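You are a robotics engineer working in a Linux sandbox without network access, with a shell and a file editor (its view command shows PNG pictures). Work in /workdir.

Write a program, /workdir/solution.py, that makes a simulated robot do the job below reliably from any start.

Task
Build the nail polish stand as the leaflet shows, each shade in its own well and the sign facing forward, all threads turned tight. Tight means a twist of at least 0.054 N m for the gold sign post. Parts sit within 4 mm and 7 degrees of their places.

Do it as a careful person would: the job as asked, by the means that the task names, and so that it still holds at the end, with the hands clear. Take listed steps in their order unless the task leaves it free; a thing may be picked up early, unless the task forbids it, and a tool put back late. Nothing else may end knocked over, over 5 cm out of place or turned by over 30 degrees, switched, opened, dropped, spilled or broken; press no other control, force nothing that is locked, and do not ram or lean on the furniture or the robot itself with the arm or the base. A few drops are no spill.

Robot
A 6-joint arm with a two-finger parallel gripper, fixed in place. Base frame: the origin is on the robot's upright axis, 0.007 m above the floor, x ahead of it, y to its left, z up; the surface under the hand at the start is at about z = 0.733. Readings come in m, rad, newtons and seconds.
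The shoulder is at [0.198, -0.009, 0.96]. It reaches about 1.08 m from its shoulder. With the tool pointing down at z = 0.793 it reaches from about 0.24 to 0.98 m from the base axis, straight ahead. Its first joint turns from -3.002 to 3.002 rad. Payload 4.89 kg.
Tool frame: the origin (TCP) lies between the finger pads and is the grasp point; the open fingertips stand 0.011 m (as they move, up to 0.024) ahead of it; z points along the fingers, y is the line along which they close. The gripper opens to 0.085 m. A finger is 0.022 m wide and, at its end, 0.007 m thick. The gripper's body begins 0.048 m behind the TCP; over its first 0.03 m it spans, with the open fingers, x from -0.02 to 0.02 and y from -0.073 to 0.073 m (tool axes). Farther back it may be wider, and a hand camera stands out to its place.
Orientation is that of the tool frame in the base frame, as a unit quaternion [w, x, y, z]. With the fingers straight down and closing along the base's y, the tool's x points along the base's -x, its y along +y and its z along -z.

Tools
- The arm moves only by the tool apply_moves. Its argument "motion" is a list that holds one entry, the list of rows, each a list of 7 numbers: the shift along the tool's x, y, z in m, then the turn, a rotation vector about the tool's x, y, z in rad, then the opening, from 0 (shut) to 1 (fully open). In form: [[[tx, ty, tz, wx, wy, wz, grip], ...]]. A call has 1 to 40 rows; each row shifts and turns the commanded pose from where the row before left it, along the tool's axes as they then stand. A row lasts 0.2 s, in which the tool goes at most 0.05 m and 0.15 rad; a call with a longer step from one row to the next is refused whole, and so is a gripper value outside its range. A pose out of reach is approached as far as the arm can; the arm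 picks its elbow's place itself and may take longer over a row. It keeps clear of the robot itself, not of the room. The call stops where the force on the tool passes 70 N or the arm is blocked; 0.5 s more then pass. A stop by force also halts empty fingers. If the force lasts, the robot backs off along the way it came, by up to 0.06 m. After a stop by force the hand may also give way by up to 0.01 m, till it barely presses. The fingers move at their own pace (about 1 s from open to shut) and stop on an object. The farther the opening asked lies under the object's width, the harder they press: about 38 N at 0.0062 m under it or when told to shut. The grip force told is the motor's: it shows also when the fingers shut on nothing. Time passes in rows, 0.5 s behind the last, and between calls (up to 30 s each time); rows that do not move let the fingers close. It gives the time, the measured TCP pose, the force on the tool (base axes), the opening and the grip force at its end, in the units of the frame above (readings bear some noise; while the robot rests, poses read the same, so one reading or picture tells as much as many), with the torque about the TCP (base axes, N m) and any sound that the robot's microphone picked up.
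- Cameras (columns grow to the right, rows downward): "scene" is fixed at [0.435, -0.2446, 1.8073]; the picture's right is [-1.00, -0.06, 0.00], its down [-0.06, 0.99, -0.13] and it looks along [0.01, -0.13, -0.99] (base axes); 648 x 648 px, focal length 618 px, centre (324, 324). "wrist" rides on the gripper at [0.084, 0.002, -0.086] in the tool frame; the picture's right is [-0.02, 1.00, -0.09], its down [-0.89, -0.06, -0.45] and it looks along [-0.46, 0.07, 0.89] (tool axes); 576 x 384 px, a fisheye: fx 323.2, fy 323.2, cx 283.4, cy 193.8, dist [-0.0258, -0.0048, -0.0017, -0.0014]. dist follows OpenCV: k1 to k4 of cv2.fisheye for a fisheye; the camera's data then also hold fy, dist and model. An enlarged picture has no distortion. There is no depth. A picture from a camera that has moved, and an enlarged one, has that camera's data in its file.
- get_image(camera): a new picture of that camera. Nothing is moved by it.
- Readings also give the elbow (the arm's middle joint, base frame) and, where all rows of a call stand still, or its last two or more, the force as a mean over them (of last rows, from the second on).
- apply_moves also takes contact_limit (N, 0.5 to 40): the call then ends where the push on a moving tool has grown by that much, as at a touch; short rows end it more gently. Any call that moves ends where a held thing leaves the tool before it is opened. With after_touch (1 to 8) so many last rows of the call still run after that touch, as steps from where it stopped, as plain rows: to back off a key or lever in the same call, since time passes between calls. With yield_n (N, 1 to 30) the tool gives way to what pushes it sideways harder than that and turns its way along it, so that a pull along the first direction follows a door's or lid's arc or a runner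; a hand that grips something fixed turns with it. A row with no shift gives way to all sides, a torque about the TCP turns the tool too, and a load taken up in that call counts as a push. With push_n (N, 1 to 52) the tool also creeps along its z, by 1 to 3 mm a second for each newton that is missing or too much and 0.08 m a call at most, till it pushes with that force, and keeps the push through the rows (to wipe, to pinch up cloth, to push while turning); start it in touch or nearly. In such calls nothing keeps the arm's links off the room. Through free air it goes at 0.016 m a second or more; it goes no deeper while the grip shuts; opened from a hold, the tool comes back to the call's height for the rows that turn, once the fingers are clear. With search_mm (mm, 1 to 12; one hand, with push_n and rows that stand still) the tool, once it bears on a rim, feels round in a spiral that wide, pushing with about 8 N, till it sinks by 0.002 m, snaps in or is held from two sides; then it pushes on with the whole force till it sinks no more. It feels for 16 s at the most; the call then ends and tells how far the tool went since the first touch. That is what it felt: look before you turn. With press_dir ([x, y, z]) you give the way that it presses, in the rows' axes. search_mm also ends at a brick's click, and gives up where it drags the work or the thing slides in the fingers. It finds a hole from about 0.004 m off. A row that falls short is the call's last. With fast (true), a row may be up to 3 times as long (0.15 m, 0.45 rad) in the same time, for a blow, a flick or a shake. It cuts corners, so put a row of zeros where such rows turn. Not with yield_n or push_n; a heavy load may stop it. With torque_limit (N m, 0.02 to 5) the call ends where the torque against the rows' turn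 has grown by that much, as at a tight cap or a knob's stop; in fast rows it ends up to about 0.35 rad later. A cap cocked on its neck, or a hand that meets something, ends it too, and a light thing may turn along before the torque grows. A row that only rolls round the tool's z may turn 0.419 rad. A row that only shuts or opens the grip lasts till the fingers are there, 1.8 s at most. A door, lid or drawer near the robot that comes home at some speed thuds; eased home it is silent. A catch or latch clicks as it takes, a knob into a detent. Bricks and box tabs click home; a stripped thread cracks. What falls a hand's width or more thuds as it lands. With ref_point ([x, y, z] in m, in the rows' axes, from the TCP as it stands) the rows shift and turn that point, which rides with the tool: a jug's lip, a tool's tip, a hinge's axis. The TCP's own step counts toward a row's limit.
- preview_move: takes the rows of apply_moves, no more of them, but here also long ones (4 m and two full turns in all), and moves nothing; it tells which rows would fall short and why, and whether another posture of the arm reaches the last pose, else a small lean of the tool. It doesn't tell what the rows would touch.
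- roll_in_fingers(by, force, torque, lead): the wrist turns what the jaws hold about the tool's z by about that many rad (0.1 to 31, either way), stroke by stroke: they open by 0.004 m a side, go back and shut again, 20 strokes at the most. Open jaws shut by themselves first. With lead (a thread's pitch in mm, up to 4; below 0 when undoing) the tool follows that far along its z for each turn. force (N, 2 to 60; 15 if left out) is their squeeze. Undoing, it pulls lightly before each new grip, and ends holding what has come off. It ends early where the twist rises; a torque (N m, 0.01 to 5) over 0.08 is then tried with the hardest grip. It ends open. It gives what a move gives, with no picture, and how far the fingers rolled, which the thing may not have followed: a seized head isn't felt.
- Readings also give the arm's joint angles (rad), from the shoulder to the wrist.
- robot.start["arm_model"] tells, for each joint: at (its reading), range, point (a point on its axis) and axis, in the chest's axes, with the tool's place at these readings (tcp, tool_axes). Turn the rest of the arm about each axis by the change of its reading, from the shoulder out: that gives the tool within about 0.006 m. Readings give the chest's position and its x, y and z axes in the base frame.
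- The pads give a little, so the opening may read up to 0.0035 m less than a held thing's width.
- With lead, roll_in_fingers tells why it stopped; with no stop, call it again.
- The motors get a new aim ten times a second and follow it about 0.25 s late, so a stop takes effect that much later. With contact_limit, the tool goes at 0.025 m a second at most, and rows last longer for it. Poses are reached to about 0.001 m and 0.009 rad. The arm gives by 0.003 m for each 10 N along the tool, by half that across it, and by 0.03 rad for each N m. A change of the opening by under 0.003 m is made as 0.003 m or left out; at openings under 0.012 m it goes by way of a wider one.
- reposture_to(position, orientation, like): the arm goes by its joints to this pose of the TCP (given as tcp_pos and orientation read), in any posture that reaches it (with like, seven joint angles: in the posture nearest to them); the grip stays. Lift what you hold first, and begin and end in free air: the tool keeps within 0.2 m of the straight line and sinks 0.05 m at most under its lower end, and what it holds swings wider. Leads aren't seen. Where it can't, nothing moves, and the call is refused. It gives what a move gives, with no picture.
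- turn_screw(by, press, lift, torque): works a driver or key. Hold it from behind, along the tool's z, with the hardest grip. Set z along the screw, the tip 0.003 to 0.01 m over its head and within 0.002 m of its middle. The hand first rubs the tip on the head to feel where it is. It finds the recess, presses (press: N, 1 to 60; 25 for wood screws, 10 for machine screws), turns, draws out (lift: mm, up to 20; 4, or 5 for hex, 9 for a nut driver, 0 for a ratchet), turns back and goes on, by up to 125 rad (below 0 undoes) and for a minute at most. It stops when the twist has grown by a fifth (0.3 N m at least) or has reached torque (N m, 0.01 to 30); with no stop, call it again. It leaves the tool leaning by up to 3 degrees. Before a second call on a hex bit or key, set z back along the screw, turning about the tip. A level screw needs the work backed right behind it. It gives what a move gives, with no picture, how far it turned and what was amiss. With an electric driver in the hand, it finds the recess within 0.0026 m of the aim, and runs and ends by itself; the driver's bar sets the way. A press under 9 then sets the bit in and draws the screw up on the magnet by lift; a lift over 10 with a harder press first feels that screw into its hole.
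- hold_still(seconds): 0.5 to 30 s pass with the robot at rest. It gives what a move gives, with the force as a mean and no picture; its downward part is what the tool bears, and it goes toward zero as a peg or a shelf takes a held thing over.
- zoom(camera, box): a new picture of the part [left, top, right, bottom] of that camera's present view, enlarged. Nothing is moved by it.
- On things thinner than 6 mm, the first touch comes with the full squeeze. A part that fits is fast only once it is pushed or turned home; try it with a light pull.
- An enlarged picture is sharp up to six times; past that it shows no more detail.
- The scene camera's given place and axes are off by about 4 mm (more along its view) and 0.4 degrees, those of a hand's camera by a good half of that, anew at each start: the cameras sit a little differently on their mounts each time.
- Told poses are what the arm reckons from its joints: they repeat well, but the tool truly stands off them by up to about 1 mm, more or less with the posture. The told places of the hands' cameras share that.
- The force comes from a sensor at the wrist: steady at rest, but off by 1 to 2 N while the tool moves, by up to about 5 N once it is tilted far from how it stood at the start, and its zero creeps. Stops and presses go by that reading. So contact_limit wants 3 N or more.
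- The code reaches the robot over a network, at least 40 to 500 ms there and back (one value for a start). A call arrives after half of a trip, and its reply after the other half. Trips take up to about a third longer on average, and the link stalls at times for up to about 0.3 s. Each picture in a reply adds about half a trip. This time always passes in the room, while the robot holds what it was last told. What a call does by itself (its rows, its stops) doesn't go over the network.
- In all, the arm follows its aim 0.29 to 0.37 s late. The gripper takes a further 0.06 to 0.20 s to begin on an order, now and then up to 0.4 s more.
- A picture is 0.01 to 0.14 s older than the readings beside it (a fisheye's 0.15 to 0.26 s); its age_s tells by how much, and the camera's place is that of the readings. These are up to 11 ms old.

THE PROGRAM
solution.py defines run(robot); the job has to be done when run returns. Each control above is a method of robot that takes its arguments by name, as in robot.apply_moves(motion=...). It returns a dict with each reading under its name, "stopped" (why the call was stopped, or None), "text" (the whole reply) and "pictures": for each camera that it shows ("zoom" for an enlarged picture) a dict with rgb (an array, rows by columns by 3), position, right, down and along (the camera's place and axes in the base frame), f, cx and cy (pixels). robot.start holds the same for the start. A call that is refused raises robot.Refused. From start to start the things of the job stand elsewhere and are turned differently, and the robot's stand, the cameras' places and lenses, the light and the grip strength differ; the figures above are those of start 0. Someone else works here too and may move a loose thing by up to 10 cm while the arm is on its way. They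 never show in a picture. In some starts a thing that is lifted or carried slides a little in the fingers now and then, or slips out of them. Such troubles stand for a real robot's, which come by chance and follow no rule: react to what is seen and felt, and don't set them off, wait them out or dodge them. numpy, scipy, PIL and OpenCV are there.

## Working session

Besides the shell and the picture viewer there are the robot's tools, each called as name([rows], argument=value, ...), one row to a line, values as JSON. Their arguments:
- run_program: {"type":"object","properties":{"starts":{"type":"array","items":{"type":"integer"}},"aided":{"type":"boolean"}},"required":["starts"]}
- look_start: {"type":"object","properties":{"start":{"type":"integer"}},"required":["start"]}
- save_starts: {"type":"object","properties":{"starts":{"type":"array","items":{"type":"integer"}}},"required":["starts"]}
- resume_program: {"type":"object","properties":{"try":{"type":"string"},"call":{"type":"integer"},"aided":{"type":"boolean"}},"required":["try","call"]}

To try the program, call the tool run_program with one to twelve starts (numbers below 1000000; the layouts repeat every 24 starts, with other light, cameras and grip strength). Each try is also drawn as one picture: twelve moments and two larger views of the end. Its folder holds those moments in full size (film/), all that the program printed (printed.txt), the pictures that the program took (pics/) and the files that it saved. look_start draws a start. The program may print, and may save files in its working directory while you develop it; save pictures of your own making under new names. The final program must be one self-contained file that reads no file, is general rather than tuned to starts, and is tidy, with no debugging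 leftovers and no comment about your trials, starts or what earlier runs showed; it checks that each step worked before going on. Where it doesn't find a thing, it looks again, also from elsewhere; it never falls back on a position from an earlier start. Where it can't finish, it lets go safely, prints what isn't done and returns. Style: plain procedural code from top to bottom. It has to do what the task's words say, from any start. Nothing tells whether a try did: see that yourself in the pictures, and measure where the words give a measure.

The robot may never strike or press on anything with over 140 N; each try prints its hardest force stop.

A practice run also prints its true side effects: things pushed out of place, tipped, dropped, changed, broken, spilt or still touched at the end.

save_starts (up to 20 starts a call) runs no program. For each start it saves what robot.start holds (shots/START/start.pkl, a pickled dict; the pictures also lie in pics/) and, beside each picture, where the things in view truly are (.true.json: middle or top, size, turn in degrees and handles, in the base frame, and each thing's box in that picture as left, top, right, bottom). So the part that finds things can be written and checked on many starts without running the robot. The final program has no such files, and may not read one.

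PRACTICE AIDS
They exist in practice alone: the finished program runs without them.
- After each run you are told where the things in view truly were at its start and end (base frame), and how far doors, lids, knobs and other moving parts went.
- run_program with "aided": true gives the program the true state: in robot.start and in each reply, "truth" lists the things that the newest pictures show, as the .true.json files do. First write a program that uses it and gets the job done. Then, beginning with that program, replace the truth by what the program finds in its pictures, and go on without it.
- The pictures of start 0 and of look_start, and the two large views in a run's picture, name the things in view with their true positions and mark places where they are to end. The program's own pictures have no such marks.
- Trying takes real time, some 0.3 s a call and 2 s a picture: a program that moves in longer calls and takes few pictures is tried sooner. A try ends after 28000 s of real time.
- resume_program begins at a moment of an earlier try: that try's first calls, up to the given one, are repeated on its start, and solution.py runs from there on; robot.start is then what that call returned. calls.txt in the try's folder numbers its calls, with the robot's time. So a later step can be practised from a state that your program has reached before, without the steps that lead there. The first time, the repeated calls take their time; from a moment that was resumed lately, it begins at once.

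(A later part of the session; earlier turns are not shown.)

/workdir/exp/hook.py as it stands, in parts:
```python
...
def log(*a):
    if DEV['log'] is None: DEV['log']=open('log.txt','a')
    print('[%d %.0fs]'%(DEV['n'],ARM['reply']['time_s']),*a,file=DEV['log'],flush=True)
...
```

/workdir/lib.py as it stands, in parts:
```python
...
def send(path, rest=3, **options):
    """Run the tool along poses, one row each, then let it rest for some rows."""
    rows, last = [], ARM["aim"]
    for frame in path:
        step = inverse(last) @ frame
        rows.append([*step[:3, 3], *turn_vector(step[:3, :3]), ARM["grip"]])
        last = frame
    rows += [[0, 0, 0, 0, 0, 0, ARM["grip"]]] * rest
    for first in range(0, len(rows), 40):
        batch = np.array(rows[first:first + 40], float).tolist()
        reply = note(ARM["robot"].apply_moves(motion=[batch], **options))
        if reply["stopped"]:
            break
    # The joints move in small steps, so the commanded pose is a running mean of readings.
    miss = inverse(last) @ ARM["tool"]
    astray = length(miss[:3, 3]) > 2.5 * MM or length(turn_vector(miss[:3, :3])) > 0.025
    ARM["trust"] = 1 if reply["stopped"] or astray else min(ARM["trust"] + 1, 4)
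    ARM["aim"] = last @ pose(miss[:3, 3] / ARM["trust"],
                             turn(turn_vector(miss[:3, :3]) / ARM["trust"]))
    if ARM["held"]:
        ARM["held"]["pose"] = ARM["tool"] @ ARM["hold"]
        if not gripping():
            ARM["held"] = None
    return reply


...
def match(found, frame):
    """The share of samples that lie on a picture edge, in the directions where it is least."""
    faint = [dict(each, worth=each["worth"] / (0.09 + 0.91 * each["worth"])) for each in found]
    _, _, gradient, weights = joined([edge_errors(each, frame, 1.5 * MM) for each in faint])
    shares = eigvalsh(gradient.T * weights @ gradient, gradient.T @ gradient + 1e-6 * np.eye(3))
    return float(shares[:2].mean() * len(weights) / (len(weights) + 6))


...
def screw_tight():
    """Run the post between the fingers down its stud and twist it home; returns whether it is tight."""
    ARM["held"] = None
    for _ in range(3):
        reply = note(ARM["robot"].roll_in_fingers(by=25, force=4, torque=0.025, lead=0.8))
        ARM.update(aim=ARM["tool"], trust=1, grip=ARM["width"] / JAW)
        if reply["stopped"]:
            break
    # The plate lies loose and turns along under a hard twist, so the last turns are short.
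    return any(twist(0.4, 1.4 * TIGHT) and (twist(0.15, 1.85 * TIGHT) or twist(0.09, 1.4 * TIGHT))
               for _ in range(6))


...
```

View /workdir/runs/020_start0/film.png

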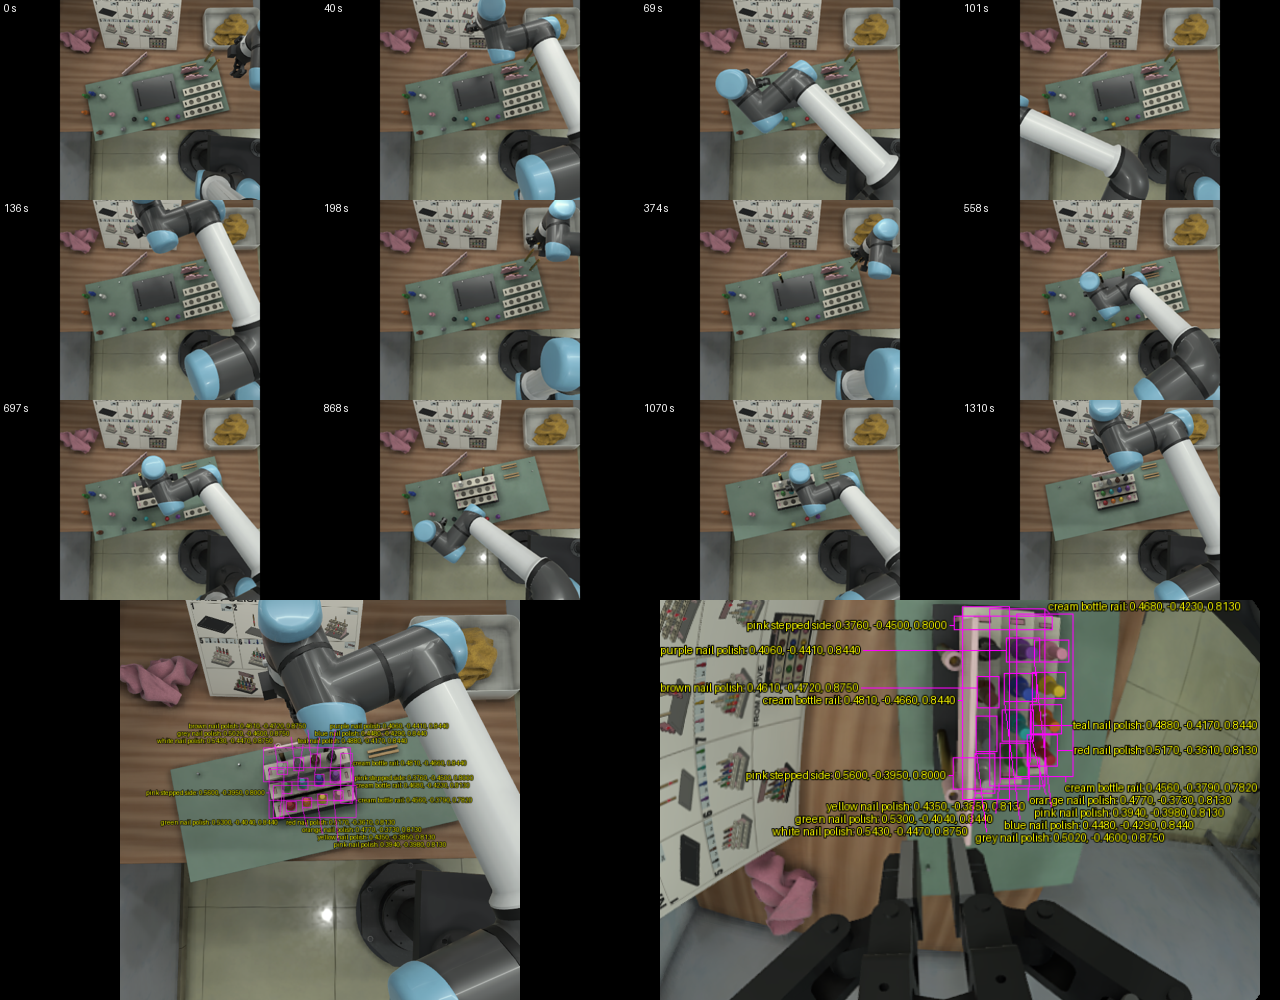

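```bash
cd /workdir && cp -r src src_v2 && cat > sm.py <<'EOF'
# sm.py start... : anomalies and statistics of the latest log
import sys,re,glob,numpy as np,collections
for a in sys.argv[1:]:
    d=a if '/' in a else sorted(glob.glob(f'/workdir/runs/*_start{a}'))[-1];L=open(d+'/log.txt').read().split('\n');print('=====',d)
    S=collections.defaultdict(list);kind=lab='';tries=0
    def vec(l): return np.array(re.findall(r'\[([^\]]*)\]',l)[1].split(),float)
    for l in L:
        w=l.split()[2:];show=False
        if not l.startswith('['): 
            if l.strip(): print(l)
            continue
        if w[0]=='STEP':
            m=re.match(r'.*STEP (.*?) (\d+) \[.*total ([\d.]+)',l);lab=m[1];kind=lab.split()[-1];show=m[2]!='0' or float(m[3])>.8;tries=0
        elif w[0]=='glance':
            i=[k for k,x in enumerate(w) if x.isdigit()][0];q=float(w[i+1]);v=vec(l);S['glance'].append(q);show=q<.66 or np.abs(v[:3]).max()>1.6 or np.abs(v[3:]).max()>25
        elif w[0]=='hold':
            q=float(w[2]);v=vec(l);S['hold'].append(q);show=q<.68 or np.abs(v[:3]).max()>1.6 or np.abs(v[3:]).max()>35
        elif w[0]=='stand':
            q=float(w[2]);v=vec(l);S['stand'].append(q);show=q<.7 or np.abs(v[:3]).max()>1.6 or abs(v[5])>20
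        elif w[0]=='gaps':
            v=vec(l);tries+=1;show=v.max()>(5.5 if kind=='post' else 2.5) or tries>1
            if not show: S['gap '+kind].append(v.mean())
        elif w[0]=='spot': print('  ',' '.join(w[1:]),end=';' if w[1]!='sign' and not lab else '\n')
        elif w[0]=='twist': S['twist'].append('%.2f%s'%(float(w[2]),'' if w[3]=='True' else 'x'))
        elif w[0]=='SAVE': end=l
        elif w[0]=='roll_in_fingers': S['twist'].append('R'+re.search(r'rolled: ([\d.]+)',l)[1][:4])
        elif w[0] in('found','named'): show=bool(lab)
        elif w[0]=='apply_moves': l=l[:12]+'|'.join(l.split('|')[3:]).replace('; the commanded pose is now the measured one','');show=True
        elif w[0] not in('miss','pressed','shut','plate','leaflet','below') and lab: show=True
        if show: print(re.sub(r' +',' ',l.replace('; the commanded pose is now the measured one',''))[:170],'' if w[0]=='STEP' else '<'+lab)
    print(' '.join(S.pop('twist',[])),'|','; '.join('%s %.2f/%.2f'%(k,np.min(v),np.median(v)) for k,v in S.items()),end)
EOF
python3 sm.py 0 4
```

```text
===== /workdir/runs/020_start0
   rail 3 [0.68, 0.66, 0.65];   post 2 [0.89, 0.89, 0.42, 0.38];   side 2 [0.79, 0.76, 0.38, 0.32];   bottle 12 [0.83, 0.81, 0.81, 0.8, 0.79, 0.77, 0.74, 0.73, 0.72, 0.72, 0.68, 0.61, 0.35];   sign 1 [0.75, 0.41]
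[155 566s] PUSH [-1.01 0.33 0.1 -1.5 1.3 -6.7 ] time_s: 566.4|tcp_pos: [0.5617, -0.4012, 0.8115]|orientation: [0.0, 0.601, 0.799, 0.001]|wrist_force: [-4.6, 3.7, 24.9]|me <left side
[157 569s] AFTER [-0.87 0.56 0.14 0.3 3.6 -6.1 ] [-0.5, 1.3, 19.0] <left side
[159 571s] PULL [-0.84 0.61 0.16 0.1 5.2 -6.3 ] [0.8, 0.1, 12.2] <left side
[192 644s] hold 192 0.95 [ 0.02 -0.04 3.72 0.4 2. -0.7 ] 0.0392 <front rail
[202 659s] PUSH [ 0.8 -0.58 -0.14 -0.5 3. -0. ] time_s: 659.0|tcp_pos: [0.4559, -0.3793, 0.8028]|orientation: [0.0, -0.146, 0.989, -0.001]|wrist_force: [-3.4, 5.3, 22.9]| <front rail
[204 661s] AFTER [ 0.85 -0.68 0.11 -0.4 1.1 -0.4 ] [-1.7, 1.7, 16.9] <front rail
[206 663s] PULL [ 0.78 -0.64 0.06 -0.3 0.9 -0.3 ] [-1.4, 0.4, 9.6] <front rail
[238 732s] aheard: thud|stopped in row 9: the held thing left the tool <back rail
[238 734s] FLY stopped in row 9: the held thing left the tool [ 237.01 190.54 -26.39 -8.1 -12. 3104.7 ] [ 0.1996 -0.3502 0.9509] <back rail
[240 740s] FIND AGAIN rail [ 236.8 -156.3 163. ] <back rail
[250 761s] STEP back rail 1 [ 238.6 -163.1 -15.8] True cost 0.05 total 0.08 spare 0.016  
[288 847s] hold 288 0.64 [ 0.06 0.12 -0.21 -0. 4.4 -0. ] 0.0141 <white bottle
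[307 884s] hold 307 0.64 [ 0.08 0.08 -0.13 0.3 4.1 0. ] 0.0141 <grey bottle
[326 922s] hold 326 0.63 [ 0.06 -0.03 -0.06 0.3 2.8 -0. ] 0.0141 <brown bottle
[345 959s] hold 345 0.64 [ 0.1 0.03 -0.16 0.3 5. -0. ] 0.0141 <black bottle
[364 996s] hold 364 0.65 [ 0.09 0.05 -0.04 0. 3. -0. ] 0.0141 <green bottle
[383 1030s] hold 383 0.67 [ 0.08 0.05 -0.11 -0.1 3.6 0. ] 0.0141 <teal bottle
[402 1068s] hold 402 0.64 [ 0.1 0. -0.1 0.2 4.6 0. ] 0.0136 <blue bottle
[421 1102s] hold 421 0.64 [ 0.08 -0.02 -0. -0. 2.5 -0. ] 0.0144 <purple bottle
[440 1136s] hold 440 0.62 [ 0.07 0.02 -0.05 -0.3 3.1 -0. ] 0.0144 <red bottle
[452 1164s] hold 452 0.81 [ 0.92 -0.18 2.19 0.7 -3.5 0. ] 0.0136 <orange bottle
[460 1174s] hold 460 0.67 [ 0.07 -0.03 -0.02 -0.1 2.5 0. ] 0.0136 <orange bottle
[480 1208s] hold 480 0.66 [ 0.06 -0.06 0.02 0.1 1.9 0. ] 0.0141 <yellow bottle
[499 1243s] hold 499 0.64 [ 0.07 0.01 -0.09 -0. 3.1 0. ] 0.0136 <pink bottle
[519 1284s] PUSH [ 0.07 0.38 -0.13 5.4 1.5 -1.4 ] time_s: 1284.2|tcp_pos: [0.4888, -0.4919, 0.961]|orientation: [0.005, 0.989, 0.144, 0.003]|wrist_force: [-2.0, 3.6, 23.2 <sign
[521 1286s] AFTER [-0.06 0.25 0.45 3.9 0.7 -0.7 ] [-1.9, 1.0, 20.9] <sign
[523 1288s] PULL [-0.14 0.12 0.61 1.5 -0.1 -0.8 ] [-1.3, 0.0, 14.9] <sign
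[527 1295s] stand 527 0.69 [ 0. 0.19 -0.08 0. -0. 0.6 ] <sign
[527 1295s] glance sign 527 0.69 [ 0.32 -2.02 0.38 1.8 1.1 -10.5 ] <sign
[533 1308s] glance sign 529 0.92 [ 0.13 0.28 1. 53.1 -1.1 0. ] <sign
R18.3 R5.65 0.27 0.14 R18.1 R5.82 0.33 0.01 | glance 0.69/0.86; hold 0.62/0.81; stand 0.69/0.88; gap post 3.50/3.75; gap side 0.30/0.35; gap rail -0.40/-0.10; gap bottle -2.10/-1.65; gap sign 0.00/0.00 [533 1308s] SAVE step real 1652 cpu 79
===== /workdir/runs/020_start4
   rail 3 [0.68, 0.66, 0.64];   post 2 [0.87, 0.85, 0.41, 0.38];   side 2 [0.82, 0.76, 0.38, 0.36];   bottle 12 [0.87, 0.83, 0.82, 0.81, 0.81, 0.78, 0.75, 0.74, 0.73, 0.73, 0.65, 0.61, 0.33, 0.32];   sign 1 [0.61, 0.34, 0.34]
[95 230s] REGRASP [ 43.71 0.2 146.43 -371. -2817.7 60.2 ] <left post
[129 406s] REGRASP [ 43.69 -1.15 145.98 741.5 -2747.5 -124.4 ] <right post
[146 541s] stand 146 0.92 [ -0.48 1.72 -0.01 -0. -0. -21.4 ] <right post
[164 578s] gaps [11. 10.8] <left side
[170 584s] gaps [10.8 10.8] <left side
[178 594s] gaps [10. 10.7] <left side
[185 601s] gaps [10.6 10.8] <left side
[191 607s] gaps [14.2 12.9] <left side
[197 613s] gaps [ 8. 11.3] <left side
[203 619s] gaps [11.9 11.6] <left side
[210 626s] gaps [14.6 13.5] <left side
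[216 631s] gaps [10.5 10.8] <left side
[224 640s] gaps [14.5 13.7] <left side
[228 652s] hold 228 0.89 [ -0.2 -0.06 0.24 2.6 -35.9 0.7 ] 0.0061 <left side
[232 663s] FIND AGAIN side [229.4 87.7 -15.3] <left side
[243 691s] STEP left side 1 [230.8 87.6 -15.3] True cost 0.23 total 0.52 spare 0.016  
[261 725s] gaps [11. 11.4] <left side
[267 731s] gaps [10.5 10.8] <left side
[274 739s] gaps [10.7 10.8] <left side
[280 745s] gaps [ 9.4 11.7] <left side
[286 751s] gaps [11.4 10.9] <left side
[294 760s] gaps [ 9.3 11.5] <left side
[301 768s] gaps [11.5 11.6] <left side
[308 776s] gaps [10.3 9.9] <left side
[316 785s] gaps [ 8.6 11.6] <left side
[323 793s] gaps [13. 12.7] <left side
[331 815s] FIND AGAIN side [228.9 87.8 -15.1] <left side
[342 844s] STEP left side 2 [229.8 87.5 -15.1] True cost 0.19 total 0.45 spare 0.016  
[407 982s] touched [ -1.34 0.64 -11.49 -3.2 -4.2 1.1 ] [0.2, -0.7, 1.2] <middle rail
[409 988s] FIND AGAIN rail [252.5 -81.2 -15.1] <middle rail
   rail 1 [0.91]
[419 1012s] found rail 0.91 [295. -41.5 -14.3] [ 0.024 -0.4205 0.7697] [-0. -0. 1.] <middle rail
[419 1012s] STEP middle rail 1 [295. -41.5 -14.3] True cost 0.30 total 0.51 spare 0.016  
[492 1155s] hold 492 0.67 [ 0.1 0.03 -0.11 -0.8 3.5 0. ] 0.0145 <grey bottle
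[512 1194s] hold 512 0.67 [ -0.14 0.7 6.63 -2.7 141.3 0. ] 0.0145 <brown bottle
[531 1234s] hold 531 0.62 [ 0.1 -0.01 -0.12 0.2 4.6 0. ] 0.0139 <black bottle
[550 1270s] hold 550 0.66 [ 0.08 -0.05 0.03 -0.1 1.5 -0. ] 0.0139 <green bottle
[569 1305s] hold 569 0.64 [ 0.08 -0.07 -0.08 -0. 3.1 0. ] 0.0139 <teal bottle
[607 1378s] hold 607 0.62 [ 0.07 -0.04 -0.06 0.1 3. 0. ] 0.0145 <purple bottle
[647 1447s] hold 647 0.62 [ 0.08 -0.04 -0.04 0.2 3. 0. ] 0.0145 <orange bottle
[667 1485s] hold 667 0.66 [ 0.02 0.06 -0.02 -0.3 0.6 0. ] 0.0145 <yellow bottle
[686 1524s] hold 686 0.64 [ 0.03 -0.04 0. -0.3 0.4 0. ] 0.0145 <pink bottle
[691 1537s] glance sign 691 0.58 [-0.64 0.01 -0.05 0.2 0.2 -2.9 ] <sign
[693 1542s] glance sign 693 0.55 [ 2.21 0.63 0.2 0.6 0.4 -7.7 ] <sign
[696 1548s] hold 696 0.78 [ -1.8 0.76 -0.13 -1.5 -17.9 -8. ] 0.0049 <sign
[708 1570s] PUSH [-0.04 0.76 0.82 5.1 -0.6 -3.7 ] time_s: 1570.5|tcp_pos: [0.2978, -0.573, 0.9804]|orientation: [0.008, 0.084, 0.996, -0.006]|wrist_force: [-0.9, 3.6, 23. <sign
[710 1573s] AFTER [ 0.07 0.26 0.9 -2.2 -2.2 -2.8 ] [-0.1, 2.9, 21.4] <sign
[712 1575s] PULL [ 0.05 0.25 0.78 -4.1 -2.9 -3.2 ] [-0.4, 2.0, 15.3] <sign
[716 1582s] glance sign 716 0.78 [ -0.12 -2.99 1.23 -31. -2.4 5.3 ] <sign
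[722 1599s] glance sign 718 0.91 [-0.16 0.52 1.56 59.2 -3.1 0.7 ] <sign
[722 1599s] FIND AGAIN sign [ 0. 72.9 155.7] <sign
[732 1627s] STEP sign 1 [ -0.3 73.1 157.1] True cost 0.01 total 0.05 spare 0.016  
[749 1661s] PUSH [-0.39 0.7 0.84 5. -2.2 5.1 ] time_s: 1661.0|tcp_pos: [0.2983, -0.5727, 0.9796]|orientation: [-0.001, 0.079, 0.997, -0.005]|wrist_force: [0.3, 3.1, 23.8] <sign
[751 1663s] AFTER [ 0.14 0.52 0.7 4.9 -3.2 3.7 ] [1.6, 0.9, 19.1] <sign
[753 1666s] PULL [ 0.14 0.44 0.63 3.9 -3.5 3.9 ] [1.7, -0.3, 13.0] <sign
[757 1672s] glance sign 757 0.81 [ 0.17 -2.06 0.89 -15.4 -3.4 4.3 ] <sign
R18.1 R5.27 0.23 0.02 R18.3 R4.83 0.21 0.01 | glance 0.55/0.88; hold 0.62/0.83; stand 0.72/0.90; gap post 3.60/3.75; gap side 0.15/0.40; gap rail -0.10/0.15; gap bottle -7.00/-0.80; gap sign 0.70/0.75 [757 1672s] SAVE step real 1889 cpu 84
```

```bash
cd /workdir && ls && wc -l src/*.py && cat build.sh && nproc
```

```text
__pycache__
ba.py
build.sh
data
dev.py
ed.py
exp
lg
lib.py
mock.py
mont.py
pics
runs
shots
sm.py
solution.py
src
src_v1
src_v2
start0
sv.py
tmp
undef.py
   86 src/10_basics.py
  148 src/20_motion.py
   83 src/30_camera.py
  285 src/40_shapes.py
  146 src/45_fit.py
   49 src/50_find.py
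  139 src/55_detect.py
   63 src/60_shades.py
  102 src/65_travel.py
  192 src/70_survey.py
  157 src/75_grasp.py
  146 src/80_handle.py
  151 src/90_build.py
 1747 total
#!/bin/bash
# build.sh [extra files]: lib.py = src without dev lines; solution.py = src + extras; no extras = final
cd /workdir; cat src/*.py | grep -v '# dev$' > lib.py
if [ $# = 0 ]; then cp lib.py solution.py; else cat src/*.py "$@" > solution.py; fi; python3 -m py_compile solution.py lib.py
2
```

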